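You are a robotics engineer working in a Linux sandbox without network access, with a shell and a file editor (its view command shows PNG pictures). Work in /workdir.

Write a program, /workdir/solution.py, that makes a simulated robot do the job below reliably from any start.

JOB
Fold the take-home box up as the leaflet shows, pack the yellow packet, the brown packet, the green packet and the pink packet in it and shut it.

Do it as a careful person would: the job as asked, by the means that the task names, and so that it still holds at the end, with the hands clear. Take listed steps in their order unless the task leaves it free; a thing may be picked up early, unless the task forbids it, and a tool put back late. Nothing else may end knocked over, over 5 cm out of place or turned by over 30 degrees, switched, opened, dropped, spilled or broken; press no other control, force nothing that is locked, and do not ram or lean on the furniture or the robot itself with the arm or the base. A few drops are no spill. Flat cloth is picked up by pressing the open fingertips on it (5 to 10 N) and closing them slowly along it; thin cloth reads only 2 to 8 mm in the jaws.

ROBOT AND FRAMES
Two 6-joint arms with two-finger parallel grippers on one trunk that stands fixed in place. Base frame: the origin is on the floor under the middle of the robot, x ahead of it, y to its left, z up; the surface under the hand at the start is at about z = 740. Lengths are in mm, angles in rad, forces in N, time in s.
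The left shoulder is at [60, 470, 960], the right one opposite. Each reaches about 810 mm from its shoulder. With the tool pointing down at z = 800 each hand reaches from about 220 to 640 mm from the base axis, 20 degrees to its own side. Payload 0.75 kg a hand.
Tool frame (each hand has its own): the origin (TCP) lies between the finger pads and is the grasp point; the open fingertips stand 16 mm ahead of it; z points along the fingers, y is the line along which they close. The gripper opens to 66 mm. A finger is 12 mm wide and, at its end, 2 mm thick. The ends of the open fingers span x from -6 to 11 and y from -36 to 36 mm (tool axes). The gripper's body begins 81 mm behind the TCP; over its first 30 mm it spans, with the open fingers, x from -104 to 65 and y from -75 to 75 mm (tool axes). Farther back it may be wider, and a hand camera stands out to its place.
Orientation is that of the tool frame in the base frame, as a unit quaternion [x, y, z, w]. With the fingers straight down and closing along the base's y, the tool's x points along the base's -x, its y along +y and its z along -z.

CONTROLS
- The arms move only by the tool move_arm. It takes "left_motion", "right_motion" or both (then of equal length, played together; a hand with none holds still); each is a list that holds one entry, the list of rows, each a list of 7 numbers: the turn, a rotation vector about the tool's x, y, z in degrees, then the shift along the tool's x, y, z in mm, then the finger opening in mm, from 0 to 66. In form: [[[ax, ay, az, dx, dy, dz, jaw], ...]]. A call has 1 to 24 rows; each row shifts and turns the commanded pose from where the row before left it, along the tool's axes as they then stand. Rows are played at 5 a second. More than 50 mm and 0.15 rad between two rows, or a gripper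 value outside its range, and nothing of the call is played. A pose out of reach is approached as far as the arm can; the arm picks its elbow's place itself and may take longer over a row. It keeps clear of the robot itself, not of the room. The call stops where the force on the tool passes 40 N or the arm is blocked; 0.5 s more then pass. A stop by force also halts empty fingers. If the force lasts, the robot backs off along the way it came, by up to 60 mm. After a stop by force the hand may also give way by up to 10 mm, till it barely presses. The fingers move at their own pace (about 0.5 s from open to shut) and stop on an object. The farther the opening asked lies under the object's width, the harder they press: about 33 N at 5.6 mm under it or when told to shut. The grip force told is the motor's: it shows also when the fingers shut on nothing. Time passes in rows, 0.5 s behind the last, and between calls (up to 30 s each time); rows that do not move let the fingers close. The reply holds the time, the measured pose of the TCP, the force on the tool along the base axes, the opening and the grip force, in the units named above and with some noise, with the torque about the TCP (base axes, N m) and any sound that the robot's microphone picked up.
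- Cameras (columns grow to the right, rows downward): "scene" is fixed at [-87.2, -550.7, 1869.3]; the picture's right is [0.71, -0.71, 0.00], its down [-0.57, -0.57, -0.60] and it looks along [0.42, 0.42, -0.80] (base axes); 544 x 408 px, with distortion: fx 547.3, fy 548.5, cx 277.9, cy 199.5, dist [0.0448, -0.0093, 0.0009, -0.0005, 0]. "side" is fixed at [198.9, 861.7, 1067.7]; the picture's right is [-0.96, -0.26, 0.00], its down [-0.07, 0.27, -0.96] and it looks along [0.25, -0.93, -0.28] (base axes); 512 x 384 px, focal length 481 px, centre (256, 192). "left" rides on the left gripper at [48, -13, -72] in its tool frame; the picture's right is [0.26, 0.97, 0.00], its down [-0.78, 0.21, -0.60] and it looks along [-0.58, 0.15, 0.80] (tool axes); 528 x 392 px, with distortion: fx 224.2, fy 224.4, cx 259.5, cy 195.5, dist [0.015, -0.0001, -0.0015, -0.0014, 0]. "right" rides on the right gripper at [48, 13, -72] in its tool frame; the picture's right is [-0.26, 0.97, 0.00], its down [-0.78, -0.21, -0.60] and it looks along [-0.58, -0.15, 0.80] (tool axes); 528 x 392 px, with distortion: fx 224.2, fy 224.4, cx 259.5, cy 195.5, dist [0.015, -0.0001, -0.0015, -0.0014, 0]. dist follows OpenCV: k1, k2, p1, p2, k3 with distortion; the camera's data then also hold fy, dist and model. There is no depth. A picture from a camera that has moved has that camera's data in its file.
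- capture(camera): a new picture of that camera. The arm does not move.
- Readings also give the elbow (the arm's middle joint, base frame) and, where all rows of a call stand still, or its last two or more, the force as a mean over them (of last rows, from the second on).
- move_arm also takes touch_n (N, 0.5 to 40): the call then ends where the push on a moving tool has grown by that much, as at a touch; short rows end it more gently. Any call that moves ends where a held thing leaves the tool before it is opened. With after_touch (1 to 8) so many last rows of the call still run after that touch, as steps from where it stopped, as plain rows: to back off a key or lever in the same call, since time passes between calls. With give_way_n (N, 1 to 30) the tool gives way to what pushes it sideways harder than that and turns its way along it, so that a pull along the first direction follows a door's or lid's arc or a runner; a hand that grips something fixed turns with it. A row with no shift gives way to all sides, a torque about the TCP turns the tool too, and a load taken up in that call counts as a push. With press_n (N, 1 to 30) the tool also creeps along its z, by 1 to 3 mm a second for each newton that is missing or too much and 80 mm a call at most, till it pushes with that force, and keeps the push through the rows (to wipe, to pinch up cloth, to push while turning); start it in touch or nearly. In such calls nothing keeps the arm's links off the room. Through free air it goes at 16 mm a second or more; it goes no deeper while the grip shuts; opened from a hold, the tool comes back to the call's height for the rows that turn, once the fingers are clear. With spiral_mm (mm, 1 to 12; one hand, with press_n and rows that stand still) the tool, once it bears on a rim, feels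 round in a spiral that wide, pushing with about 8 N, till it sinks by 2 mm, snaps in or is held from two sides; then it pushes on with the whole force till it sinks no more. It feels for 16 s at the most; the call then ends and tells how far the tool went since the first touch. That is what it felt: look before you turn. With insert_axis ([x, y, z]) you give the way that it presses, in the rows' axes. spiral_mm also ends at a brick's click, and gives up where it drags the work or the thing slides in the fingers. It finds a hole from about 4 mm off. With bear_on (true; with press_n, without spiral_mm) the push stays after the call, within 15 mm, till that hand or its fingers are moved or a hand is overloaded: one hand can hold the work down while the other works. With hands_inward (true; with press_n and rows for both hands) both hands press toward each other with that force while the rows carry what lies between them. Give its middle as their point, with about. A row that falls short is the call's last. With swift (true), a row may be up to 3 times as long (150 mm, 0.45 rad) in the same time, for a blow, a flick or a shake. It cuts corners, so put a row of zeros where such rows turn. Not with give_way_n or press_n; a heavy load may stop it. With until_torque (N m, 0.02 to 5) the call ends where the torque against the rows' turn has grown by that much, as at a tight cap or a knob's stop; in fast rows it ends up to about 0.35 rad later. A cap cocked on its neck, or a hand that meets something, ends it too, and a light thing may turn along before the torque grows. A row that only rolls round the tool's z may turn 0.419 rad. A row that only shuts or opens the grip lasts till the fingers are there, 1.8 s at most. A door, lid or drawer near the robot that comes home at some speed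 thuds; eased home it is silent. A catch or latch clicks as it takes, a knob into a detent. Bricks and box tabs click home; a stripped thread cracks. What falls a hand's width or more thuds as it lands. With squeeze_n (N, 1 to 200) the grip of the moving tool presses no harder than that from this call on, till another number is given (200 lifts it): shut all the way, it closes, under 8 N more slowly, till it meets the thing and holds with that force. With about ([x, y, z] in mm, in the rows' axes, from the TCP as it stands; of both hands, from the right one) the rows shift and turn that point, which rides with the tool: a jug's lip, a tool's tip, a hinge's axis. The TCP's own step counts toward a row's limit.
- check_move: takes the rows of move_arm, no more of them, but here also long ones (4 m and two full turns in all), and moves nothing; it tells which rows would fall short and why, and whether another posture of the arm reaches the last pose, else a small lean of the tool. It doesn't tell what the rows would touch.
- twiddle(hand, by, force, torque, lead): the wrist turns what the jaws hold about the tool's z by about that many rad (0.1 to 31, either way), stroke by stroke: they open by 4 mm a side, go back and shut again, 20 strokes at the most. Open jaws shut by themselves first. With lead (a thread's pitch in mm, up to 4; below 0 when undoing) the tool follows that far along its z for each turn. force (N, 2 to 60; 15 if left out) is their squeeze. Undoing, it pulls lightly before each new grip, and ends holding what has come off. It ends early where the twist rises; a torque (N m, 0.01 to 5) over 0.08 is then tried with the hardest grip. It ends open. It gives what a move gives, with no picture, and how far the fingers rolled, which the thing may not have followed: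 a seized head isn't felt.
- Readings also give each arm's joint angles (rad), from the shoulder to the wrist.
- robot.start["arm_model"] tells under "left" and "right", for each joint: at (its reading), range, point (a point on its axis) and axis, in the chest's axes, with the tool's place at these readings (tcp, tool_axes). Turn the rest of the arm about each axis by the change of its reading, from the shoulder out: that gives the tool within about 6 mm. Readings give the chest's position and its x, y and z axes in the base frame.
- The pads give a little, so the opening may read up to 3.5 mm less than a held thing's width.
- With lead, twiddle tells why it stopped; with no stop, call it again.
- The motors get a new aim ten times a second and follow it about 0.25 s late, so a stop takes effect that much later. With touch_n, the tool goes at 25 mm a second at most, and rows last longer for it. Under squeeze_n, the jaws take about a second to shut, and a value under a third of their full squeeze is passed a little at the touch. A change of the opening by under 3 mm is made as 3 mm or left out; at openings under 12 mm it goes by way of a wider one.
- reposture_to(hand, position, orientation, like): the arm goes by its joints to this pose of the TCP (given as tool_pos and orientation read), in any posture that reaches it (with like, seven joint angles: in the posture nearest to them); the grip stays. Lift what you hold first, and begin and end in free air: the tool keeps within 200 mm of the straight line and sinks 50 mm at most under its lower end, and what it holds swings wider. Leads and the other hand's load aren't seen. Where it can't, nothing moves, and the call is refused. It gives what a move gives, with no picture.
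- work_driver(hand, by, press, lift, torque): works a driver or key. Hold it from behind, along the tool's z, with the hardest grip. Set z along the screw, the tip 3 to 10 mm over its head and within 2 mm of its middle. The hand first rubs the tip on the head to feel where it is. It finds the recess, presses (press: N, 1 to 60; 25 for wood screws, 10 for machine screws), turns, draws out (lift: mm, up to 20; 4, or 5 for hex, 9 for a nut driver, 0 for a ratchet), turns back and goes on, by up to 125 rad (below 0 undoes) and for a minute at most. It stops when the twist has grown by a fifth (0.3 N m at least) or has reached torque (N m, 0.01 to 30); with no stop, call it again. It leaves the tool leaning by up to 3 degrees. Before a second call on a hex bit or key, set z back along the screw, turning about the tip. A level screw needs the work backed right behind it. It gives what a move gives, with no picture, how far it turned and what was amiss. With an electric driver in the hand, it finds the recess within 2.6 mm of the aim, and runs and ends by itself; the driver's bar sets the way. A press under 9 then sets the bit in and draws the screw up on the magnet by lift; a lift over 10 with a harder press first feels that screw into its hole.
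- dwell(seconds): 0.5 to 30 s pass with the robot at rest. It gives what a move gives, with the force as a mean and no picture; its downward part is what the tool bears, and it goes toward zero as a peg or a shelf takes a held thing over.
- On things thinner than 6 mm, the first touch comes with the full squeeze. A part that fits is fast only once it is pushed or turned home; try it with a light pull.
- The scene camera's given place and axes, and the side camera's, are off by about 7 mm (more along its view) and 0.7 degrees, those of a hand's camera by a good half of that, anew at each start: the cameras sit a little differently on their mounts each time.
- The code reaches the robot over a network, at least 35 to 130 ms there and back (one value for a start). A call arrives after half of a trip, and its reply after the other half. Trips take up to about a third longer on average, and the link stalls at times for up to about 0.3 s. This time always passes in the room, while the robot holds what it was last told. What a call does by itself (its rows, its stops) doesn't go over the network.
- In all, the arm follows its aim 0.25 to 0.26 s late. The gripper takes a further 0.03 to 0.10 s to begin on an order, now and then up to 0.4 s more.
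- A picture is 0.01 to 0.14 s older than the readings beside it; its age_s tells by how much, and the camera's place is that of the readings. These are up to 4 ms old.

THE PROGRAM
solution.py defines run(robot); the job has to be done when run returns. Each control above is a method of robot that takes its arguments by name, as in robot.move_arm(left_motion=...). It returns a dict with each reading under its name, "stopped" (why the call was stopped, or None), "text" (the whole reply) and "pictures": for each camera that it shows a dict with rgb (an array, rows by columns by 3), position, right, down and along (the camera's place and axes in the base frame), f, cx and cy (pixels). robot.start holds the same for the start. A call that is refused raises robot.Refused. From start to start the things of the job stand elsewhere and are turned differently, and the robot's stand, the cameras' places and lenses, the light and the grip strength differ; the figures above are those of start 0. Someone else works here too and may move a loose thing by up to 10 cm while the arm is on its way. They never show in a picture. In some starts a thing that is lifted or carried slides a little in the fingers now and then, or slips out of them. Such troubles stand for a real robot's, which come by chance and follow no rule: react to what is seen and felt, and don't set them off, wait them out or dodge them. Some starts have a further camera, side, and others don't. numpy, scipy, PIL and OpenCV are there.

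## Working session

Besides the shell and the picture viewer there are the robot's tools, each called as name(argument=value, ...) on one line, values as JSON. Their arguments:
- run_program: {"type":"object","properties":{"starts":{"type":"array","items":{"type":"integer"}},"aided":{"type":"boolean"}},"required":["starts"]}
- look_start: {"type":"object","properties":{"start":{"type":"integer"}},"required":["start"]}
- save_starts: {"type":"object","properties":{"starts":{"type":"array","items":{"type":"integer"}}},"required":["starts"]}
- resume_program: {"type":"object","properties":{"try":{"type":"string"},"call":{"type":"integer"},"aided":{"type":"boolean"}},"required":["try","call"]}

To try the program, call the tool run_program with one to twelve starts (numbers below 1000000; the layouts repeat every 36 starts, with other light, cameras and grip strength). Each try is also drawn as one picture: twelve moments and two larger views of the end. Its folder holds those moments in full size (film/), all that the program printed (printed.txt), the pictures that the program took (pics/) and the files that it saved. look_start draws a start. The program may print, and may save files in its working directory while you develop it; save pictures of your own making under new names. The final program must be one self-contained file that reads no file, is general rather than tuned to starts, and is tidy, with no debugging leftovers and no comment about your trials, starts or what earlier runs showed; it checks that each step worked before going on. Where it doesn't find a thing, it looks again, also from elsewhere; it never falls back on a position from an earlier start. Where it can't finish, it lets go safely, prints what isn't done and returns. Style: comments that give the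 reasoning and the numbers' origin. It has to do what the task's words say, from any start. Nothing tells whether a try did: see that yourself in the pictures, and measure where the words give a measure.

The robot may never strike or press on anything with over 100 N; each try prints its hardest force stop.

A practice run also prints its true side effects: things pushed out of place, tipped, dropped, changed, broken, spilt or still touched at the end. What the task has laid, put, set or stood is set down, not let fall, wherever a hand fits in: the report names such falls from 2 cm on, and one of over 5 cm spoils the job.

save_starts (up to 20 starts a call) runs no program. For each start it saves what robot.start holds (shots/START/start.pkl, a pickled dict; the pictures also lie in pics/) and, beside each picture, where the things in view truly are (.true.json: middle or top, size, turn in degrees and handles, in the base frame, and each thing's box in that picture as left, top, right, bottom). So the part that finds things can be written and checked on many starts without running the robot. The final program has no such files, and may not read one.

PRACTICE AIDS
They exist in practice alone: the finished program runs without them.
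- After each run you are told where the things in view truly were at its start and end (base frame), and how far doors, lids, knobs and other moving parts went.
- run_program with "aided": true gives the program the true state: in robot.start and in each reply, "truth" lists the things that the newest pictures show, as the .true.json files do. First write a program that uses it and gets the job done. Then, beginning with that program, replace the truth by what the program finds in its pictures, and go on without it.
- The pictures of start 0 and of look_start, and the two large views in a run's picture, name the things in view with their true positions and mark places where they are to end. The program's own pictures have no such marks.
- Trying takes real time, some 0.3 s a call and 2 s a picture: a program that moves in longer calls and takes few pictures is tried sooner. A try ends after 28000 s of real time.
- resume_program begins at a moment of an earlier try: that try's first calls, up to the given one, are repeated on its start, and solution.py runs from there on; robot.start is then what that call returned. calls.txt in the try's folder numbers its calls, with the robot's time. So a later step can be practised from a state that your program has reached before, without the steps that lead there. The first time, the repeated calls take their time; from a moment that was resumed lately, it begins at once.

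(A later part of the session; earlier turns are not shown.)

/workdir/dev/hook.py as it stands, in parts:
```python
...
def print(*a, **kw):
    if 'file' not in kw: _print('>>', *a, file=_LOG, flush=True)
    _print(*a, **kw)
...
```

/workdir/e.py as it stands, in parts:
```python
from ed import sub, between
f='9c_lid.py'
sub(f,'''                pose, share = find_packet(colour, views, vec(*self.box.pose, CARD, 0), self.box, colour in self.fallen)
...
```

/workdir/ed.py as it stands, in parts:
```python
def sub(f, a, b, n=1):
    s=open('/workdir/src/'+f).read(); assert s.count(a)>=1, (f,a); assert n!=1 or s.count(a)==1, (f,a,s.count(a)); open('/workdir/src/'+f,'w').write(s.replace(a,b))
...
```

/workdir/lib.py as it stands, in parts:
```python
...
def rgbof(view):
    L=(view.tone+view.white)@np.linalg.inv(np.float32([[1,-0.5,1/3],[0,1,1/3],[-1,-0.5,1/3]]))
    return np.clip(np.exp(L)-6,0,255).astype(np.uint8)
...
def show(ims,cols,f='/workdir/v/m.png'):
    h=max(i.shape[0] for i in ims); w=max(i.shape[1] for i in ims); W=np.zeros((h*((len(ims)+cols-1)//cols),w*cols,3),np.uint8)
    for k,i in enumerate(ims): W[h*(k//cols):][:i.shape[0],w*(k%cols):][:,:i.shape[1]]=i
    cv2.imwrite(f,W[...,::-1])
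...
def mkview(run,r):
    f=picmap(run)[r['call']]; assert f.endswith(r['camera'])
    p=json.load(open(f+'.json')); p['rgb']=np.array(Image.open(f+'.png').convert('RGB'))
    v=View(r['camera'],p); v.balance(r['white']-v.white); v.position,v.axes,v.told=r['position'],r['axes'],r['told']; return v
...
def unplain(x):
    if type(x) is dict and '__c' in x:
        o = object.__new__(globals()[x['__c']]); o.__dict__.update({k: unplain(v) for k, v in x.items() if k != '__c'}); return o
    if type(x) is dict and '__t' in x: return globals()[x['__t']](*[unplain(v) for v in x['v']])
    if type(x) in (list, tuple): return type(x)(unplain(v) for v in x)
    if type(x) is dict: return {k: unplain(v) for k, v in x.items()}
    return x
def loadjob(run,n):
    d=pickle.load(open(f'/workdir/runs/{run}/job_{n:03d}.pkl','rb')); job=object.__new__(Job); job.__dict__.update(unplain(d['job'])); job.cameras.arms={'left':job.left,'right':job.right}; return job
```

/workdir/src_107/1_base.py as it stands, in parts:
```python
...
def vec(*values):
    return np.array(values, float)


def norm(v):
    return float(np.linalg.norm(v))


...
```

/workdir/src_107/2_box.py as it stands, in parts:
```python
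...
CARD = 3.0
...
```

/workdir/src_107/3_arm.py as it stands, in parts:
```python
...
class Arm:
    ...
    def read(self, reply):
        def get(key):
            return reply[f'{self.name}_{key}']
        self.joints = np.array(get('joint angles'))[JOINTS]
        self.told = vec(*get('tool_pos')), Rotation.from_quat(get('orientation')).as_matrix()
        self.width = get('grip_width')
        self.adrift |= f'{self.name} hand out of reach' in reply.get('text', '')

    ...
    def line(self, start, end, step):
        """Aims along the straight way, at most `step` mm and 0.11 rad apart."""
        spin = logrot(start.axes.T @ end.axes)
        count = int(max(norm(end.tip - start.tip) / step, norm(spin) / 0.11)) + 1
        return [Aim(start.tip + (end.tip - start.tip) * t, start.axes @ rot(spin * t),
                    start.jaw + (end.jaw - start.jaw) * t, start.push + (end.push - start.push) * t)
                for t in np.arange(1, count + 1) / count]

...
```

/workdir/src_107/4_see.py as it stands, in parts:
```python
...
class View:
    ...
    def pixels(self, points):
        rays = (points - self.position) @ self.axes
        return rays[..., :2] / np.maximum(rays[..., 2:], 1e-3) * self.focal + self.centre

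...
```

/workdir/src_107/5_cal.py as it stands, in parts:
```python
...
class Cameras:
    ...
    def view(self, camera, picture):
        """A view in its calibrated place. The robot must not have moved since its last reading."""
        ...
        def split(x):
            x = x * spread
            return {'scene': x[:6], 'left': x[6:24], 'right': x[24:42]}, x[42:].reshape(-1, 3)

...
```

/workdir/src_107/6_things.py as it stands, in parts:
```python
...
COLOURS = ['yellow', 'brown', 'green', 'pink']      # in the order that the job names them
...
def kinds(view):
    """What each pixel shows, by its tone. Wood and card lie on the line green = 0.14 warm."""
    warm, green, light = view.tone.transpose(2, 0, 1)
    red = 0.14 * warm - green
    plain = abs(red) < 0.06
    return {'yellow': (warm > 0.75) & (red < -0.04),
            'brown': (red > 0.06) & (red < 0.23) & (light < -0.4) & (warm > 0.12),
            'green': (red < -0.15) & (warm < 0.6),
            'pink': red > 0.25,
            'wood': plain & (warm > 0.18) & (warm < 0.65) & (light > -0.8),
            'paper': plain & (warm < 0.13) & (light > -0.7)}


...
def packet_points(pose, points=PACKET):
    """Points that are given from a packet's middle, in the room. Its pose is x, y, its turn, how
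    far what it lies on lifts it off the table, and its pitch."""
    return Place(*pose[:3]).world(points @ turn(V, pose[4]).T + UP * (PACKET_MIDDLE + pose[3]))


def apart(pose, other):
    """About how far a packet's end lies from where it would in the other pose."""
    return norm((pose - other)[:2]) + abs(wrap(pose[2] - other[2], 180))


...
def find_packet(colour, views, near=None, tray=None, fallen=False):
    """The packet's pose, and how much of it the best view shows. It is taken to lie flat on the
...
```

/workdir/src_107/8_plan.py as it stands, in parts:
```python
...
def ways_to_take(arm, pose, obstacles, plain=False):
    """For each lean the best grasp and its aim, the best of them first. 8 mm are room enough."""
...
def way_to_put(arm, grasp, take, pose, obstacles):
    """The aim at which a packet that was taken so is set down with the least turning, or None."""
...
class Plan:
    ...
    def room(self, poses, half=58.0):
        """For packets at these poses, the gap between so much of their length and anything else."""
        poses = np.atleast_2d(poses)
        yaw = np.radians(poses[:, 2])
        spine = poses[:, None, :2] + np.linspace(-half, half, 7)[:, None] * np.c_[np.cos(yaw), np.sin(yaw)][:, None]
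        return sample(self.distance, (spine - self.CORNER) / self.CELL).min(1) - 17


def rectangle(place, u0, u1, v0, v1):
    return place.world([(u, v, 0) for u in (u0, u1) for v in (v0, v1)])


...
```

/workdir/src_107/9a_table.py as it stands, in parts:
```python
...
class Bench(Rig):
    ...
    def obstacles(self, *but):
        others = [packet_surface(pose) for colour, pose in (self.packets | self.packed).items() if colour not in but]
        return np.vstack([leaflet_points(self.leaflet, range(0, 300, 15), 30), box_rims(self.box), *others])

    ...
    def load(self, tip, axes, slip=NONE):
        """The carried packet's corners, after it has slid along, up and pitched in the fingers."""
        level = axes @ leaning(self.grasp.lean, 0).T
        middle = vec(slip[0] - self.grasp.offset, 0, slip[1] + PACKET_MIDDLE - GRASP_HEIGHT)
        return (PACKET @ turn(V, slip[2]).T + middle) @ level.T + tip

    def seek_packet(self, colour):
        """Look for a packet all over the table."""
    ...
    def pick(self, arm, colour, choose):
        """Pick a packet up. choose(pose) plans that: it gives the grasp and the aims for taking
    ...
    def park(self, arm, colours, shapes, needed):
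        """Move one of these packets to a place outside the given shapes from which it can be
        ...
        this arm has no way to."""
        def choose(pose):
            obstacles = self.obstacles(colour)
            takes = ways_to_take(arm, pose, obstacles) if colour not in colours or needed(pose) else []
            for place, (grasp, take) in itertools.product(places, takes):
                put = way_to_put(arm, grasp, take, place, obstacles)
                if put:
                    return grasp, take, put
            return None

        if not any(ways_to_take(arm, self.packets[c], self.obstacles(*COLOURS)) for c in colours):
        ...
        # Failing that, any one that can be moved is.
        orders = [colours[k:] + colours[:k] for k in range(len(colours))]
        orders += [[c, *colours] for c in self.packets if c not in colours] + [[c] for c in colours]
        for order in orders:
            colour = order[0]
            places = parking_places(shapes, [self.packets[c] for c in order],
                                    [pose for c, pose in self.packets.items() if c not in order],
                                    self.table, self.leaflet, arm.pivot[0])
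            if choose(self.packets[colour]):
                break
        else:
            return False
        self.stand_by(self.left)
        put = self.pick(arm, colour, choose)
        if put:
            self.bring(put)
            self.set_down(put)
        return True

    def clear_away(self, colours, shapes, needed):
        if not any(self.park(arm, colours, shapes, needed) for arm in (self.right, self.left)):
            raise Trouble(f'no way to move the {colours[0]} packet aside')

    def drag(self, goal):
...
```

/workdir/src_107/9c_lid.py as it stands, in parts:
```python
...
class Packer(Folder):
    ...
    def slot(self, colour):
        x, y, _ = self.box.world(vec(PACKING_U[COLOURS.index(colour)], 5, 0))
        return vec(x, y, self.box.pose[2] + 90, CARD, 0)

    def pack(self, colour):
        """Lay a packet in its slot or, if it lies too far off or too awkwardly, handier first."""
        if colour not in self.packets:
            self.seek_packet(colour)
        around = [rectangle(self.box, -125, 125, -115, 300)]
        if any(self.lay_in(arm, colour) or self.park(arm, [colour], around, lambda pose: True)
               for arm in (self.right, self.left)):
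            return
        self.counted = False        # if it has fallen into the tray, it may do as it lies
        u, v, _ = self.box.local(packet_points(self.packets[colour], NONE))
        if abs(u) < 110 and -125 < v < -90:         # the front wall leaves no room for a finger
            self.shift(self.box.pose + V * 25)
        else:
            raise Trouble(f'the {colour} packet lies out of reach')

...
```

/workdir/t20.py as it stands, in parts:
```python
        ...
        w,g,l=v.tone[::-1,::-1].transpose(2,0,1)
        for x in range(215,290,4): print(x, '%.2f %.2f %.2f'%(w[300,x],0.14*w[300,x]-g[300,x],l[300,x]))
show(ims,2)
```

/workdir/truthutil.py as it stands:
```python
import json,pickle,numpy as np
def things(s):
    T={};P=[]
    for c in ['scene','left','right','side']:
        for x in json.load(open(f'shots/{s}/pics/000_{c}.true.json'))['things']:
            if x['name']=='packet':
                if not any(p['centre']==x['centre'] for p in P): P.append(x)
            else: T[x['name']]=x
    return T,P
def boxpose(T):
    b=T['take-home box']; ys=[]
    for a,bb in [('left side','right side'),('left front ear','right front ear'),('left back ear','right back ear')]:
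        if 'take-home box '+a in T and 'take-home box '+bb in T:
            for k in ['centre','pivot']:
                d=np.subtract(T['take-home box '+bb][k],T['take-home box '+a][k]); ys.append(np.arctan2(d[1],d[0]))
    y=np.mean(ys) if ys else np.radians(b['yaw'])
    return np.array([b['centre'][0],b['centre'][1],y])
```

```bash
cd /workdir && cat > e1.py <<'EOF'
from ed import sub, between
sub('6_things.py', """    plain = abs(red) < 0.06
    return {'yellow': (warm > 0.75) & (red < -0.04),
            'brown': (red > 0.06) & (red < 0.23) & (light < -0.4) & (warm > 0.12),
""", """    plain = abs(red) < 0.06
    brown = (red > 0.06) & (red < 0.23) & (light < -0.4) & (warm > 0.12)
    # The glossy fingers mirror the pink packet in a dull brown: about 0.2 warm, where the wrapper has 0.5.
    _, patches = cv2.connectedComponents(brown.astype(np.uint8))
    warm_enough = np.bincount(patches.ravel(), warm.ravel() - 0.32) > 0
    return {'yellow': (warm > 0.75) & (red < -0.04),
            'brown': brown & warm_enough[patches],
""")
sub('9a_table.py', """            if choose(self.packets[colour]):
                break
""", """            # One that is best left where it lies would make no room.
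            if choose(self.packets[colour]) and (colour in colours or apart(places[0], self.packets[colour]) > 15):
                break
""")
sub('9a_table.py', """        if not any(self.park(arm, colours, shapes, needed) for arm in (self.right, self.left)):
""", """        if not any(self.park(arm, colours, shapes, needed) for arm in (self.right, self.left)):
            self.seek_packet(colours[0])        # something else may have been taken for it
""")
sub('9c_lid.py', """    def pack(self, colour):
        \"\"\"Lay a packet in its slot or, if it lies too far off or too awkwardly, handier first.\"\"\"
        if colour not in self.packets:
            self.seek_packet(colour)
""", """    def way_in(self, arm, colour, pose):
        \"\"\"The grasp and the aims with which a packet goes straight to its slot, or None.\"\"\"
        for grasp, take in ways_to_take(arm, pose, self.obstacles(colour), plain=True):
            put = way_to_put(arm, grasp, take, self.slot(colour), self.obstacles(*COLOURS))
            if put:
                return grasp, take, put
        return None

    def pack(self, colour):
        \"\"\"Lay a packet in its slot or, if it lies too far off or too awkwardly, handier first.\"\"\"
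        pose = self.packets.get(colour)
        # Before other things are moved for its sake, make sure that it truly lies there.
        if pose is None or colour not in self.fallen and not self.way_in(self.right, colour, pose):
            self.seek_packet(colour)
""")
sub('9c_lid.py', """        def choose(pose):
            for grasp, take in ways_to_take(arm, pose, self.obstacles(colour), plain=True):
                put = way_to_put(arm, grasp, take, self.slot(colour), self.obstacles(*COLOURS))
                if put:
                    return grasp, take, put
            return None

        put = self.pick(arm, colour, choose)
""", """        put = self.pick(arm, colour, lambda pose: self.way_in(arm, colour, pose))
""")
EOF
python3 e1.py && sh b.sh clean && python3 chk.py; cat > t_d.py <<'EOF'
exec(open('lib.py').read())
import random, multiprocessing as mp
new=kinds
def old(view):
    k=new(view); warm, green, light = view.tone.transpose(2, 0, 1); red = 0.14 * warm - green
    k['brown']=(red > 0.06) & (red < 0.23) & (light < -0.4) & (warm > 0.12); return k
def one(f):
    global kinds
    d=pickle.load(open(f,'rb')); run=f.split('/')[1]
    try:
        Vs=[mkview(run,r) for r in d['views']]; a=unplain(d['a']); kw=unplain(d['kw'])
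        a=[np.r_[x,0,0][:5] if isinstance(x,np.ndarray) else x for x in a]
        kinds=old; r0=find_packet('brown',Vs,*a,**kw); kinds=new; r1=find_packet('brown',Vs,*a,**kw)
    except Exception as e: return None
    t=d['truth']
    return f,r0,r1,(norm(r0[0][:2]-t['centre'][:2]) if t else -1),[v.camera[0] for v in Vs]
F=[f for f in glob.glob('runs/*/pk_*_brown.pkl') if int(f.split('/')[1][:3])>=85]; random.seed(2); random.shuffle(F)
F=[f for f in F[:5000] if pickle.load(open(f,'rb'))['got'][1]>.3][:1100]
print(len(F),os.cpu_count())
t0=time.time(); R=[]
with mp.Pool(4) as p:
    for r in p.imap_unordered(one,F):
        if r: R.append(r)
        if time.time()-t0>100: break
D=np.array([r[2][1]-r[1][1] for r in R]); print(len(R),len({r[0].split('/')[1].split('_')[1] for r in R}),np.percentile(D,[0,1,5,25,50,75,100]))
for f,r0,r1,e,c in sorted(R,key=lambda r:r[2][1]-r[1][1])[:22]: print(f,c,r0[0][:3].round(),round(r0[1],2),r1[0][:3].round(),round(r1[1],2),'err',round(e))
EOF
timeout 200 python3 t_d.py; python3 t_b.py | grep "^\[45[046]\|^\[449\|^\[263"
```

```text
built
BAD METHOD? 1614 self.fallen.add(colour)
unknown set()
unused {'run'}
unused attrs set()
unknown self. set()
lines 2578 longer than 120: 0
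1100 2
884 29 [-0.57 -0.08 -0.    0.    0.    0.    0.03]
runs/093_start144/pk_019_brown.pkl ['r'] [ 401. -236.   18.] 0.59 [ 537. -253.  -51.] 0.03 err 110
runs/107_start182/pk_622_brown.pkl ['l', 'r', 's'] [ 423. -109.  -29.] 0.57 [ 616. -211.  -23.] 0.0 err 8
runs/094_start150/pk_034_brown.pkl ['r'] [ 402. -230.   21.] 0.62 [518. -49.  45.] 0.22 err 12
runs/094_start148/pk_344_brown.pkl ['l', 's'] [ 651. -251.   82.] 0.32 [ 632. -172.  129.] 0.09 err 17
runs/105_start180/pk_035_brown.pkl ['l', 'r', 's'] [ 469. -331.    8.] 0.64 [ 469. -331.    9.] 0.55 err 4
runs/105_start180/pk_071_brown.pkl ['l', 'r', 's'] [ 470. -332.    8.] 0.7 [ 469. -332.    8.] 0.61 err 4
runs/107_start180/pk_071_brown.pkl ['l', 'r', 's'] [ 470. -332.    8.] 0.65 [ 470. -332.    8.] 0.57 err 4
runs/105_start180/pk_563_brown.pkl ['l', 'r', 's'] [ 469. -332.    7.] 0.64 [ 469. -332.    8.] 0.56 err 5
runs/105_start180/pk_055_brown.pkl ['l', 'r', 's'] [ 469. -332.    8.] 0.66 [ 469. -332.    8.] 0.58 err 5
runs/105_start180/pk_051_brown.pkl ['l', 'r', 's'] [ 470. -332.    8.] 0.66 [ 470. -332.    8.] 0.59 err 4
runs/105_start180/pk_515_brown.pkl ['l', 'r', 's'] [ 469. -332.    8.] 0.65 [ 469. -332.    8.] 0.57 err 5
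runs/107_start180/pk_051_brown.pkl ['l', 'r', 's'] [ 471. -332.    8.] 0.69 [ 471. -332.    8.] 0.62 err 4
runs/107_start180/pk_136_brown.pkl ['l', 'r', 's'] [ 469. -331.    8.] 0.72 [ 469. -331.    8.] 0.66 err 4
runs/107_start180/pk_486_brown.pkl ['l', 'r', 's'] [ 469. -332.    8.] 0.64 [ 469. -332.    8.] 0.58 err 5
runs/094_start145/pk_492_brown.pkl ['r'] [ 479. -250.    5.] 0.4 [ 479. -250.    5.] 0.34 err 6
runs/105_start178/pk_579_brown.pkl ['l', 'r', 's'] [386. -76. -63.] 0.55 [387. -73. -66.] 0.49 err 14
runs/107_start186/pk_368_brown.pkl ['l', 's'] [ 576. -139. -126.] 0.34 [ 576. -140. -127.] 0.28 err 3
runs/107_start186/pk_019_brown.pkl ['r'] [515. -49.  45.] 0.67 [511. -54.  44.] 0.63 err 8
runs/107_start180/pk_035_brown.pkl ['l', 'r', 's'] [ 470. -332.    8.] 0.62 [ 470. -331.    8.] 0.59 err 4
runs/107_start186/pk_032_brown.pkl ['r'] [517. -48.  45.] 0.43 [517. -48.  45.] 0.4 err 6
runs/105_start177/pk_032_brown.pkl ['r'] [ 381. -180.   89.] 0.59 [ 380. -189.   89.] 0.56 err 11
runs/105_start170/pk_125_brown.pkl ['l', 's'] [ 422. -221.   16.] 0.34 [ 423. -229.    4.] 0.32 err 3
[263, 264] ('brown', (array([ 628., -288.,  124.]), 0.48)) ('green', (array([ 405., -256., -166.]), 0.98)) ('pink', (array([ 522., -244.,   76.]), 0.98))
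[449, 450, 451] ('brown', (array([ 642., -298.,  125.]), 0.41)) ('green', (array([ 405., -255., -166.]), 0.96)) ('pink', (array([ 521., -245.,   78.]), 0.55))
[454] ('brown', (array([ 555., -309.,  167.]), -0.02)) ('green', (array([ 406., -257., -166.]), 0.94)) ('pink', (array([ 522., -246.,   77.]), 0.81))
[456] ('brown', (array([ 482., -121.,   43.]), 0.0)) ('green', (array([ 405., -257., -166.]), 0.83)) ('pink', (array([ 383., -420.,    8.]), 0.0))
```

```bash
cd /workdir && cat > t_e.py <<'EOF'
exec(open('lib.py').read())
ims=[]
for f in ['093_start144/pk_019','107_start182/pk_622','094_start150/pk_034','094_start148/pk_344','105_start180/pk_035','094_start145/pk_492']:
    d=pickle.load(open(f'runs/{f}_brown.pkl','rb')); run=f.split('/')[0]; p=np.r_[d['got'][0],0,0][:5]
    best=None
    for r in d['views']:
        v=mkview(run,r); warm,green,light=v.tone.transpose(2,0,1); red=.14*warm-green
        old=(red > 0.06) & (red < 0.23) & (light < -0.4) & (warm > 0.12); new=kinds(v)['brown']
        hull=cv2.convexHull(np.int32(np.clip(v.pixels(packet_points(p)),-999,999))); m=np.zeros(old.shape,np.uint8); cv2.fillConvexPoly(m,hull,1)
        lost=(old&~new&(m>0)).sum()/max(m.sum(),1)
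        im=rgbof(v).copy(); im[old&~new]=(0,255,255); im[new]=(0,0,255); cv2.polylines(im,[hull],True,(255,0,0),1); cv2.putText(im,f,(3,14),0,.5,(255,0,0),2)
        if best is None or lost>best[0]: best=lost,im,np.median(warm[old&(m>0)]) if (old&(m>0)).any() else 0
    print(f,best[0],best[2]); ims.append(best[1])
show(ims,3)
EOF
python3 t_e.py
```

```text
093_start144/pk_019 0.6891596078804606 0.2559521
107_start182/pk_622 0.594876660341556 0.3073808
094_start150/pk_034 0.6137209302325581 0.1957084
094_start148/pk_344 0.21910112359550563 0.33112156
105_start180/pk_035 0.081008100810081 0.45940313
094_start145/pk_492 0.03141683778234086 0.35067528
```

View /workdir/v/m.png

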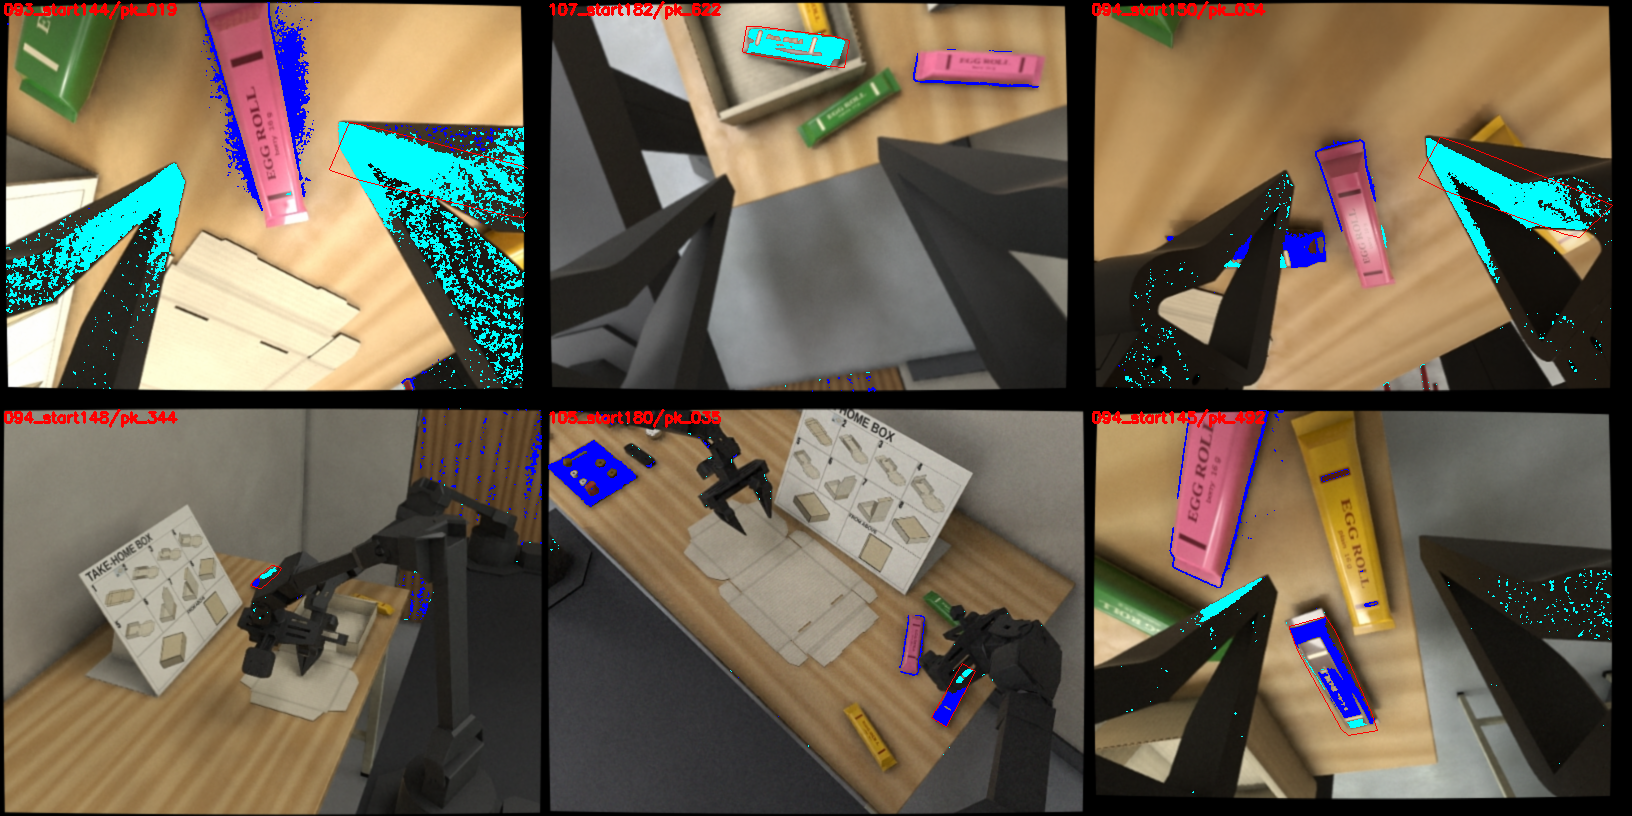

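```bash
cd /workdir && cat > t_f.py <<'EOF'
exec(open('lib.py').read())
import random, multiprocessing as mp
def one(f):
    d=pickle.load(open(f,'rb')); run=f.split('/')[1]; out=[]
    try: Vs=[mkview(run,r) for r in d['views'] if r['camera']!='left']
    except Exception as e: return out
    p=np.r_[d['got'][0],0,0][:5]
    for v in Vs:
        warm,green,light=v.tone.transpose(2,0,1); red=.14*warm-green
        old=(red > 0.06) & (red < 0.23) & (light < -0.4) & (warm > 0.12)
        m=np.zeros(old.shape,np.uint8); cv2.fillConvexPoly(m,cv2.convexHull(np.int32(np.clip(v.pixels(packet_points(p)),-999,999))),1)
        n,lab=cv2.connectedComponents(old.astype(np.uint8)); c=np.bincount(lab[m>0],minlength=n); c[0]=0; k=c.argmax()
        if c[k]>.3*m.sum() and c[k]>80: out.append((warm[lab==k].mean(),light[lab==k].mean(),c[k]/m.sum(),f,v.camera))
    return out
F=[f for f in glob.glob('runs/*/pk_*_brown.pkl') if int(f.split('/')[1][:3])>=70]; random.seed(3); random.shuffle(F)
F=[f for f in F if (lambda d: d['got'][1]>.25 and any(r['camera']=='right' for r in d['views']))(pickle.load(open(f,'rb')))]
F=['runs/%s_brown.pkl'%x for x in ['093_start144/pk_019','107_start182/pk_622','094_start150/pk_034']]+F
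print(len(F)); t0=time.time(); R=[]
with mp.Pool(2) as p:
    for r in p.imap(one,F,8):
        R+=r
        if time.time()-t0>80: break
pickle.dump(R,open('v/brown.pkl','wb'))
im=np.full((700,900,3),255,np.uint8)
for w,l,s,f,c in R: cv2.circle(im,(int(w*1000),int(-l*250)),2,(255,0,0) if c=='right' else (0,120,255),-1)
cv2.circle(im,(250,375),5,(0,0,0),2)
for w in np.arange(0,.9,.1): cv2.putText(im,'%.1f'%w,(int(w*1000),15),0,.4,(0,0,0)); cv2.line(im,(int(w*1000),20),(int(w*1000),700),(220,220,220))
for l in np.arange(.5,2.8,.5): cv2.putText(im,'-%.1f'%l,(0,int(l*250)),0,.4,(0,0,0)); cv2.line(im,(30,int(l*250)),(900,int(l*250)),(220,220,220))
show([im],1)
print(len(R))
for r in sorted(R,key=lambda r:r[0]+.25*(r[1]+1.15))[:25]: print('%.2f %.2f %.2f'%r[:3],'%.2f'%(r[0]+.25*(r[1]+1.15)),*r[3:])
EOF
timeout 200 python3 t_f.py
```

```text
2310
2784
0.17 -1.56 0.49 0.07 runs/105_start180/pk_665_brown.pkl right
0.20 -1.64 0.58 0.08 runs/094_start150/pk_034_brown.pkl right
0.20 -1.64 0.58 0.08 runs/094_start150/pk_034_brown.pkl right
0.21 -1.64 0.47 0.09 runs/081_start121/pk_065_brown.pkl right
0.21 -1.59 0.32 0.10 runs/073_start29/pk_407_brown.pkl right
0.23 -1.61 0.39 0.12 runs/081_start122/pk_034_brown.pkl right
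0.23 -1.61 0.57 0.12 runs/073_start56/pk_430_brown.pkl right
0.27 -1.65 0.68 0.14 runs/093_start144/pk_019_brown.pkl right
0.27 -1.65 0.68 0.14 runs/093_start144/pk_019_brown.pkl right
0.25 -1.61 0.38 0.14 runs/076_start118/pk_036_brown.pkl right
0.25 -1.37 0.53 0.20 runs/083_start137/pk_407_brown.pkl right
0.39 -1.54 0.41 0.29 runs/083_start141/pk_034_brown.pkl right
0.31 -1.22 0.38 0.29 runs/070_start32/pk_430_brown.pkl right
0.30 -1.16 0.39 0.30 runs/070_start32/pk_285_brown.pkl right
0.30 -1.17 0.38 0.30 runs/070_start32/pk_231_brown.pkl right
0.30 -1.15 0.39 0.30 runs/070_start32/pk_217_brown.pkl right
0.39 -1.47 0.52 0.31 runs/107_start7209/pk_578_brown.pkl right
0.37 -1.35 0.75 0.32 runs/105_start180/pk_468_brown.pkl right
0.42 -1.52 0.34 0.32 runs/105_start7209/pk_546_brown.pkl right
0.38 -1.34 0.75 0.33 runs/107_start180/pk_471_brown.pkl right
0.40 -1.38 0.75 0.34 runs/076_start115/pk_476_brown.pkl right
0.37 -1.27 0.59 0.34 runs/081_start120/pk_034_brown.pkl right
0.41 -1.40 0.62 0.35 runs/105_start7209/pk_567_brown.pkl right
0.41 -1.38 0.37 0.35 runs/107_start7209/pk_605_brown.pkl right
0.37 -1.22 0.34 0.35 runs/107_start180/pk_257_brown.pkl scene
```

View /workdir/v/m.png

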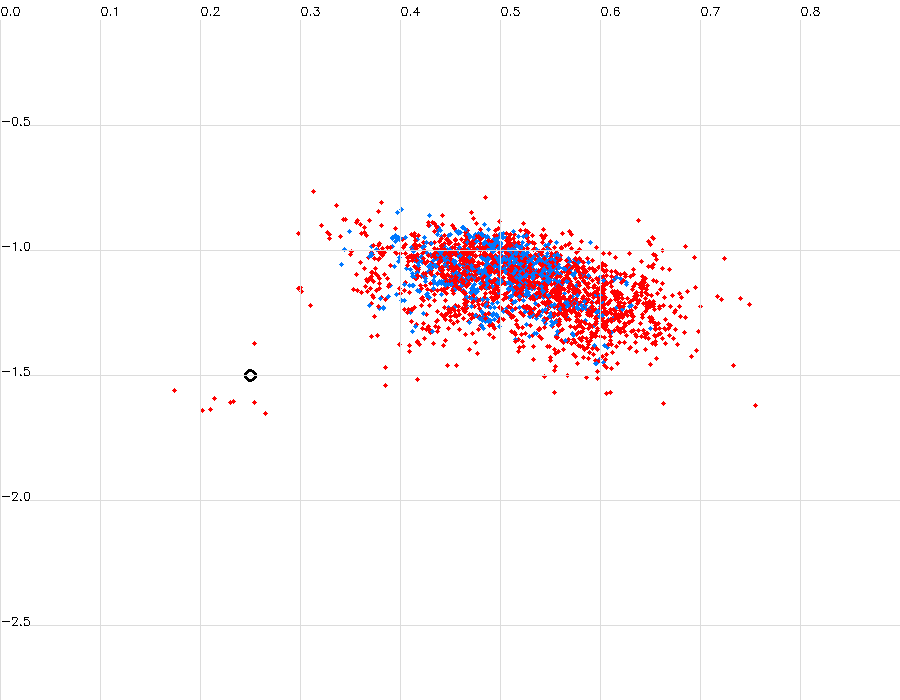

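```bash
cd /workdir && cat > e2.py <<'EOF'
from ed import sub, between
sub('6_things.py', """    # The glossy fingers mirror the pink packet in a dull brown: about 0.2 warm, where the wrapper has 0.5.
    _, patches = cv2.connectedComponents(brown.astype(np.uint8))
    warm_enough = np.bincount(patches.ravel(), warm.ravel() - 0.32) > 0
""", """    # The glossy fingers mirror the pink packet in a duller and darker brown than the wrapper's. Over
    # a patch, warm + light / 4 comes to under -0.1 for them and to over 0 for the wrapper.
    _, patches = cv2.connectedComponents(brown.astype(np.uint8))
    wrapper = np.bincount(patches.ravel(), (warm + light / 4 + 0.06).ravel()) > 0
""")
sub('6_things.py', "brown & warm_enough[patches]", "brown & wrapper[patches]")
EOF
python3 e2.py && sh b.sh clean && python3 chk.py; sed -i 's/>100: break/>45: break/' t_d.py; timeout 200 python3 t_d.py | head -10; python3 t_b.py | grep "^\[45[046]\|^\[449\|^\[263"; cat > t_g.py <<'EOF'
exec(open('lib.py').read())
# the changed planning code, offline: a false brown pose must lead to a fresh search, not to shuffling
job=loadjob('073_start56',461); job.picker=job.right; job.fallen=set(); job.carrying=None
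job.box.pose=vec(389,-73,1); job.packed={'yellow':vec(445,-71,92,CARD,0)}
job.packets={'brown':vec(498,-90,33,0,0),'green':vec(404,-256,15,0,0),'pink':vec(524,-243,78,0,0)}
class Stop(Exception): pass
def seek(c): print('seek',c); job.packets[c]=vec(634,-286,125,0,0)
def pick(arm,c,choose): print('pick',arm.name,c,choose(job.packets[c]) and choose(job.packets[c])[0]); raise Stop
job.seek_packet=seek; job.pick=pick; job.stand_by=lambda *a:None
try: job.pack('brown')
except Stop: pass
job.packets['brown']=vec(498,-90,33,0,0)
try: print('park',job.park(job.right,['brown'],[rectangle(job.box,-125,125,-115,300)],lambda p:True))
except Stop: pass
EOF
python3 t_g.py
```

```text
built
BAD METHOD? 1615 self.fallen.add(colour)
unknown set()
unused {'run'}
unused attrs set()
unknown self. set()
lines 2579 longer than 120: 0
1100 2
287 28 [-0.05 -0.   -0.    0.    0.    0.    0.  ]
runs/107_start186/pk_368_brown.pkl ['l', 's'] [ 576. -139. -126.] 0.34 [ 576. -140. -127.] 0.28 err 3
runs/107_start186/pk_032_brown.pkl ['r'] [517. -48.  45.] 0.43 [517. -48.  45.] 0.4 err 6
runs/094_start147/pk_361_brown.pkl ['l', 's'] [ 375. -296.  106.] 0.31 [ 375. -296.  107.] 0.3 err 58
runs/105_start7209/pk_544_brown.pkl ['r'] [ 589. -127. -133.] 0.34 [ 589. -127. -133.] 0.33 err 7
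runs/094_start150/pk_535_brown.pkl ['r'] [ 565. -149.   46.] 0.68 [ 565. -149.   46.] 0.68 err 6
runs/107_start182/pk_048_brown.pkl ['r'] [ 538. -255.    1.] 0.66 [ 538. -255.    1.] 0.65 err 3
runs/105_start7209/pk_708_brown.pkl ['r'] [ 587. -126. -136.] 0.32 [ 587. -126. -135.] 0.32 err 8
runs/105_start170/pk_019_brown.pkl ['r'] [ 380. -188.   89.] 0.35 [ 380. -189.   89.] 0.35 err 3
[263, 264] ('brown', (array([ 628., -288.,  124.]), 0.48)) ('green', (array([ 405., -256., -166.]), 0.98)) ('pink', (array([ 522., -244.,   76.]), 0.98))
[449, 450, 451] ('brown', (array([ 642., -298.,  125.]), 0.41)) ('green', (array([ 405., -255., -166.]), 0.96)) ('pink', (array([ 521., -245.,   78.]), 0.55))
[454] ('brown', (array([ 555., -309.,  167.]), -0.02)) ('green', (array([ 406., -257., -166.]), 0.94)) ('pink', (array([ 522., -246.,   77.]), 0.81))
[456] ('brown', (array([ 465., -324.,   55.]), 0.0)) ('green', (array([ 405., -257., -166.]), 0.83)) ('pink', (array([ 383., -420.,    8.]), 0.0))
seek brown
pick right brown Grasp(lean=30, skew=0, tilt=0, offset=0, opening=54)
pick right pink Grasp(lean=10, skew=0, tilt=0, offset=0, opening=54)
```

run_program(starts=[7256,7272,7273,7274,7276,7278,7282,7285,7288,7292,7298,7301])

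```text
start 7256: the program ran to its end; ended at 1063 s after 596 calls; force stops 0; side effects: none; picture: runs/110_start7256/film.png
truly, at the start (base frame, mm): take-home box middle [392.0, 44.0, 741.0], turned 4.0 degrees; packet middle [287.0, -279.0, 752.0], turned 111.0 degrees; take-home box inside top [392.0, 46.0, 743.0], turned 4.0 degrees; packet middle [634.0, -286.0, 752.0], turned 125.0 degrees; packet middle [405.0, -251.0, 752.0], turned 139.0 degrees; packet middle [524.0, -243.0, 752.0], turned -102.0 degrees; take-home box left side middle [279.0, 36.0, 741.0], turned to 0.0 degrees (shut 90.0, open 0.0); take-home box back wall middle [385.0, 152.0, 741.0], turned to -0.0 degrees (shut 90.0, open 0.0); take-home box front wall middle [400.0, -64.0, 741.0], turned to -0.0 degrees (shut 90.0, open 0.0); take-home box left back ear middle [272.0, 144.0, 741.0], turned to 0.0 degrees (shut 90.0, open 0.0); take-home box left front ear middle [287.0, -74.0, 741.0], turned to -0.0 degrees (shut 90.0, open 0.0); take-home box wall top middle [401.0, -89.0, 741.0], turned to -0.0 degrees (shut 90.0, open 0.0); take-home box right side middle [505.0, 52.0, 741.0], turned to 0.0 degrees (shut 90.0, open 0.0); take-home box inner wall middle [403.0, -113.0, 741.0], turned to 0.0 degrees (shut 90.0, open 0.0); take-home box right back ear middle [498.0, 159.0, 741.0], turned to 0.0 degrees (shut 90.0, open 0.0); take-home box right front ear middle [513.0, -58.0, 741.0], turned to -0.0 degrees (shut 90.0, open 0.0)
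truly, at the end (base frame, mm): take-home box middle [389.0, -75.0, 741.0], turned 0.0 degrees; packet middle [451.0, -72.0, 755.0], turned 91.0 degrees; take-home box inside top [389.0, -74.0, 743.0], turned 0.0 degrees; packet middle [413.0, -69.0, 755.0], turned -90.0 degrees; packet middle [374.0, -71.0, 755.0], turned 90.0 degrees; packet middle [332.0, -73.0, 755.0], turned -90.0 degrees; take-home box wall top middle [390.0, -159.0, 785.0], turned to 87.1 degrees (shut 90.0, open 0.0); take-home box front wall middle [390.0, -162.0, 763.0], turned to 89.3 degrees (shut 90.0, open 0.0); take-home box inner wall middle [390.0, -155.0, 764.0], turned to 92.1 degrees (shut 90.0, open 0.0); take-home box right front ear middle [454.0, -158.0, 763.0], turned to 89.5 degrees (shut 90.0, open 0.0); take-home box lid flap middle [390.0, -150.0, 761.0], turned to 84.2 degrees (shut 90.0, open 0.0); take-home box left front ear middle [325.0, -159.0, 763.0], turned to 89.5 degrees (shut 90.0, open 0.0); take-home box lid middle [389.0, -68.0, 781.0], turned to 95.1 degrees (shut 90.0, open 0.0); take-home box right side middle [481.0, -75.0, 763.0], turned to 89.6 degrees (shut 90.0, open 0.0); take-home box right lid wing middle [475.0, -70.0, 765.0], turned to 94.1 degrees (shut 90.0, open 0.0); take-home box left side middle [298.0, -76.0, 763.0], turned to 89.6 degrees (shut 90.0, open 0.0)
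truly, parts that move: take-home box left side turns from 90 (shut) to 0 (open) degrees: 0 at the start, 0 to 158.2 on the way, 89.6 at the end; take-home box back wall turns from 90 (shut) to 0 (open) degrees: -0 at the start, -1.1 to 90.6 on the way, 87.2 at the end; take-home box front wall turns from 90 (shut) to 0 (open) degrees: -0 at the start, -0 to 90.6 on the way, 89.3 at the end; take-home box left back ear turns from 90 (shut) to 0 (open) degrees: 0 at the start, -70.2 to 150.7 on the way, 89.5 at the end; take-home box left front ear turns from 90 (shut) to 0 (open) degrees: -0 at the start, -70.3 to 150.1 on the way, 89.5 at the end; take-home box wall top turns from 90 (shut) to 0 (open) degrees: -0 at the start, -0 to 97.9 on the way, 87.1 at the end; take-home box right side turns from 90 (shut) to 0 (open) degrees: 0 at the start, 0 to 160.7 on the way, 89.6 at the end; take-home box inner wall turns from 90 (shut) to 0 (open) degrees: 0 at the start, 0 to 109.9 on the way, 92.1 at the end
The box is folded, packed and shut.

start 7272: the program ran to its end; ended at 1031 s after 582 calls; force stops 0; side effects: none; picture: runs/110_start7272/film.png
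truly, at the start (base frame, mm): take-home box middle [434.0, 80.0, 741.0], turned -3.0 degrees; packet middle [293.0, -255.0, 752.0], turned -106.0 degrees; take-home box inside top [434.0, 82.0, 743.0], turned -3.0 degrees; packet middle [472.0, -328.0, 752.0], turned 8.0 degrees; packet middle [619.0, -212.0, 752.0], turned -97.0 degrees; packet middle [507.0, -196.0, 752.0], turned -46.0 degrees; take-home box left side middle [321.0, 86.0, 741.0], turned to 0.0 degrees (shut 90.0, open 0.0); take-home box left front ear middle [316.0, -25.0, 741.0], turned to -0.0 degrees (shut 90.0, open 0.0); take-home box front wall middle [429.0, -28.0, 741.0], turned to -0.0 degrees (shut 90.0, open 0.0); take-home box wall top middle [428.0, -53.0, 741.0], turned to -0.0 degrees (shut 90.0, open 0.0); take-home box inner wall middle [427.0, -77.0, 741.0], turned to 0.0 degrees (shut 90.0, open 0.0); take-home box left back ear middle [327.0, 193.0, 741.0], turned to 0.0 degrees (shut 90.0, open 0.0); take-home box back wall middle [439.0, 188.0, 741.0], turned to -0.0 degrees (shut 90.0, open 0.0); take-home box right side middle [547.0, 75.0, 741.0], turned to 0.0 degrees (shut 90.0, open 0.0); take-home box right front ear middle [542.0, -35.0, 741.0], turned to -0.0 degrees (shut 90.0, open 0.0); take-home box right back ear middle [552.0, 182.0, 741.0], turned to 0.0 degrees (shut 90.0, open 0.0)
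truly, at the end (base frame, mm): take-home box middle [383.0, -82.0, 741.0], turned 2.0 degrees; packet middle [440.0, -78.0, 755.0], turned -89.0 degrees; take-home box inside top [382.0, -81.0, 743.0], turned 2.0 degrees; packet middle [404.0, -80.0, 755.0], turned 91.0 degrees; packet middle [364.0, -80.0, 755.0], turned -88.0 degrees; packet middle [324.0, -80.0, 755.0], turned -81.0 degrees; take-home box wall top middle [385.0, -166.0, 785.0], turned to 88.6 degrees (shut 90.0, open 0.0); take-home box front wall middle [385.0, -169.0, 763.0], turned to 89.3 degrees (shut 90.0, open 0.0); take-home box inner wall middle [385.0, -162.0, 764.0], turned to 90.5 degrees (shut 90.0, open 0.0); take-home box right front ear middle [449.0, -164.0, 763.0], turned to 89.6 degrees (shut 90.0, open 0.0); take-home box lid flap middle [385.0, -157.0, 761.0], turned to 84.5 degrees (shut 90.0, open 0.0); take-home box lid middle [382.0, -75.0, 781.0], turned to 95.1 degrees (shut 90.0, open 0.0); take-home box right side middle [474.0, -79.0, 763.0], turned to 90.5 degrees (shut 90.0, open 0.0); take-home box right lid wing middle [469.0, -75.0, 765.0], turned to 91.8 degrees (shut 90.0, open 0.0); take-home box left side middle [291.0, -85.0, 763.0], turned to 89.6 degrees (shut 90.0, open 0.0); take-home box left lid wing middle [295.0, -80.0, 765.0], turned to 89.5 degrees (shut 90.0, open 0.0)
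truly, parts that move: take-home box left side turns from 90 (shut) to 0 (open) degrees: 0 at the start, 0 to 158.9 on the way, 89.6 at the end; take-home box left front ear turns from 90 (shut) to 0 (open) degrees: -0 at the start, -72.4 to 150.2 on the way, 89.5 at the end; take-home box front wall turns from 90 (shut) to 0 (open) degrees: -0 at the start, -0 to 90.7 on the way, 89.3 at the end; take-home box wall top turns from 90 (shut) to 0 (open) degrees: -0 at the start, -0 to 97.9 on the way, 88.6 at the end; take-home box inner wall turns from 90 (shut) to 0 (open) degrees: 0 at the start, 0 to 109.6 on the way, 90.5 at the end; take-home box left back ear turns from 90 (shut) to 0 (open) degrees: 0 at the start, -72.3 to 150.4 on the way, 89.4 at the end; take-home box back wall turns from 90 (shut) to 0 (open) degrees: -0 at the start, -1.2 to 90.6 on the way, 87.2 at the end; take-home box right side turns from 90 (shut) to 0 (open) degrees: 0 at the start, 0 to 160.8 on the way, 90.5 at the end
The box is folded, packed and shut.

start 7273: the program ran to its end; ended at 1122 s after 633 calls; force stops 0; side effects: none; picture: runs/110_start7273/film.png
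truly, at the start (base frame, mm): take-home box middle [487.0, 174.0, 742.0], turned 22.0 degrees; packet middle [403.0, -132.0, 752.0], turned 56.0 degrees; take-home box inside top [487.0, 176.0, 743.0], turned 22.0 degrees; packet middle [477.0, -256.0, 752.0], turned 7.0 degrees; packet middle [603.0, -50.0, 752.0], turned -9.0 degrees; packet middle [642.0, -233.0, 752.0], turned -43.0 degrees; take-home box left back ear middle [343.0, 233.0, 742.0], turned to 0.0 degrees (shut 90.0, open 0.0); take-home box left side middle [382.0, 132.0, 742.0], turned to -0.0 degrees (shut 90.0, open 0.0); take-home box back wall middle [447.0, 275.0, 742.0], turned to -0.1 degrees (shut 90.0, open 0.0); take-home box left lid wing middle [312.0, 335.0, 741.0], turned to 0.0 degrees (shut 90.0, open 0.0); take-home box left front ear middle [423.0, 30.0, 742.0], turned to -0.0 degrees (shut 90.0, open 0.0); take-home box lid middle [409.0, 371.0, 741.0], turned to 0.1 degrees (shut 90.0, open 0.0); take-home box front wall middle [527.0, 73.0, 742.0], turned to -0.0 degrees (shut 90.0, open 0.0); take-home box wall top middle [536.0, 50.0, 742.0], turned to 0.0 degrees (shut 90.0, open 0.0); take-home box right back ear middle [552.0, 316.0, 742.0], turned to 0.0 degrees (shut 90.0, open 0.0); take-home box right side middle [592.0, 216.0, 742.0], turned to -0.0 degrees (shut 90.0, open 0.0)
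truly, at the end (base frame, mm): take-home box middle [374.0, -88.0, 741.0], turned 0.0 degrees; packet middle [432.0, -85.0, 755.0], turned 90.0 degrees; take-home box inside top [374.0, -86.0, 743.0], turned 0.0 degrees; packet middle [395.0, -82.0, 755.0], turned 90.0 degrees; packet middle [357.0, -83.0, 755.0], turned 89.0 degrees; packet middle [318.0, -84.0, 755.0], turned -97.0 degrees; take-home box wall top middle [375.0, -171.0, 785.0], turned to 88.4 degrees (shut 90.0, open 0.0); take-home box front wall middle [375.0, -174.0, 763.0], turned to 89.3 degrees (shut 90.0, open 0.0); take-home box inner wall middle [375.0, -167.0, 764.0], turned to 90.8 degrees (shut 90.0, open 0.0); take-home box right front ear middle [439.0, -171.0, 763.0], turned to 89.5 degrees (shut 90.0, open 0.0); take-home box lid flap middle [375.0, -163.0, 761.0], turned to 84.3 degrees (shut 90.0, open 0.0); take-home box left front ear middle [310.0, -171.0, 763.0], turned to 89.5 degrees (shut 90.0, open 0.0); take-home box lid middle [374.0, -80.0, 781.0], turned to 95.1 degrees (shut 90.0, open 0.0); take-home box right side middle [466.0, -87.0, 763.0], turned to 90.0 degrees (shut 90.0, open 0.0); take-home box right lid wing middle [461.0, -82.0, 765.0], turned to 89.8 degrees (shut 90.0, open 0.0); take-home box left side middle [283.0, -88.0, 763.0], turned to 89.6 degrees (shut 90.0, open 0.0)
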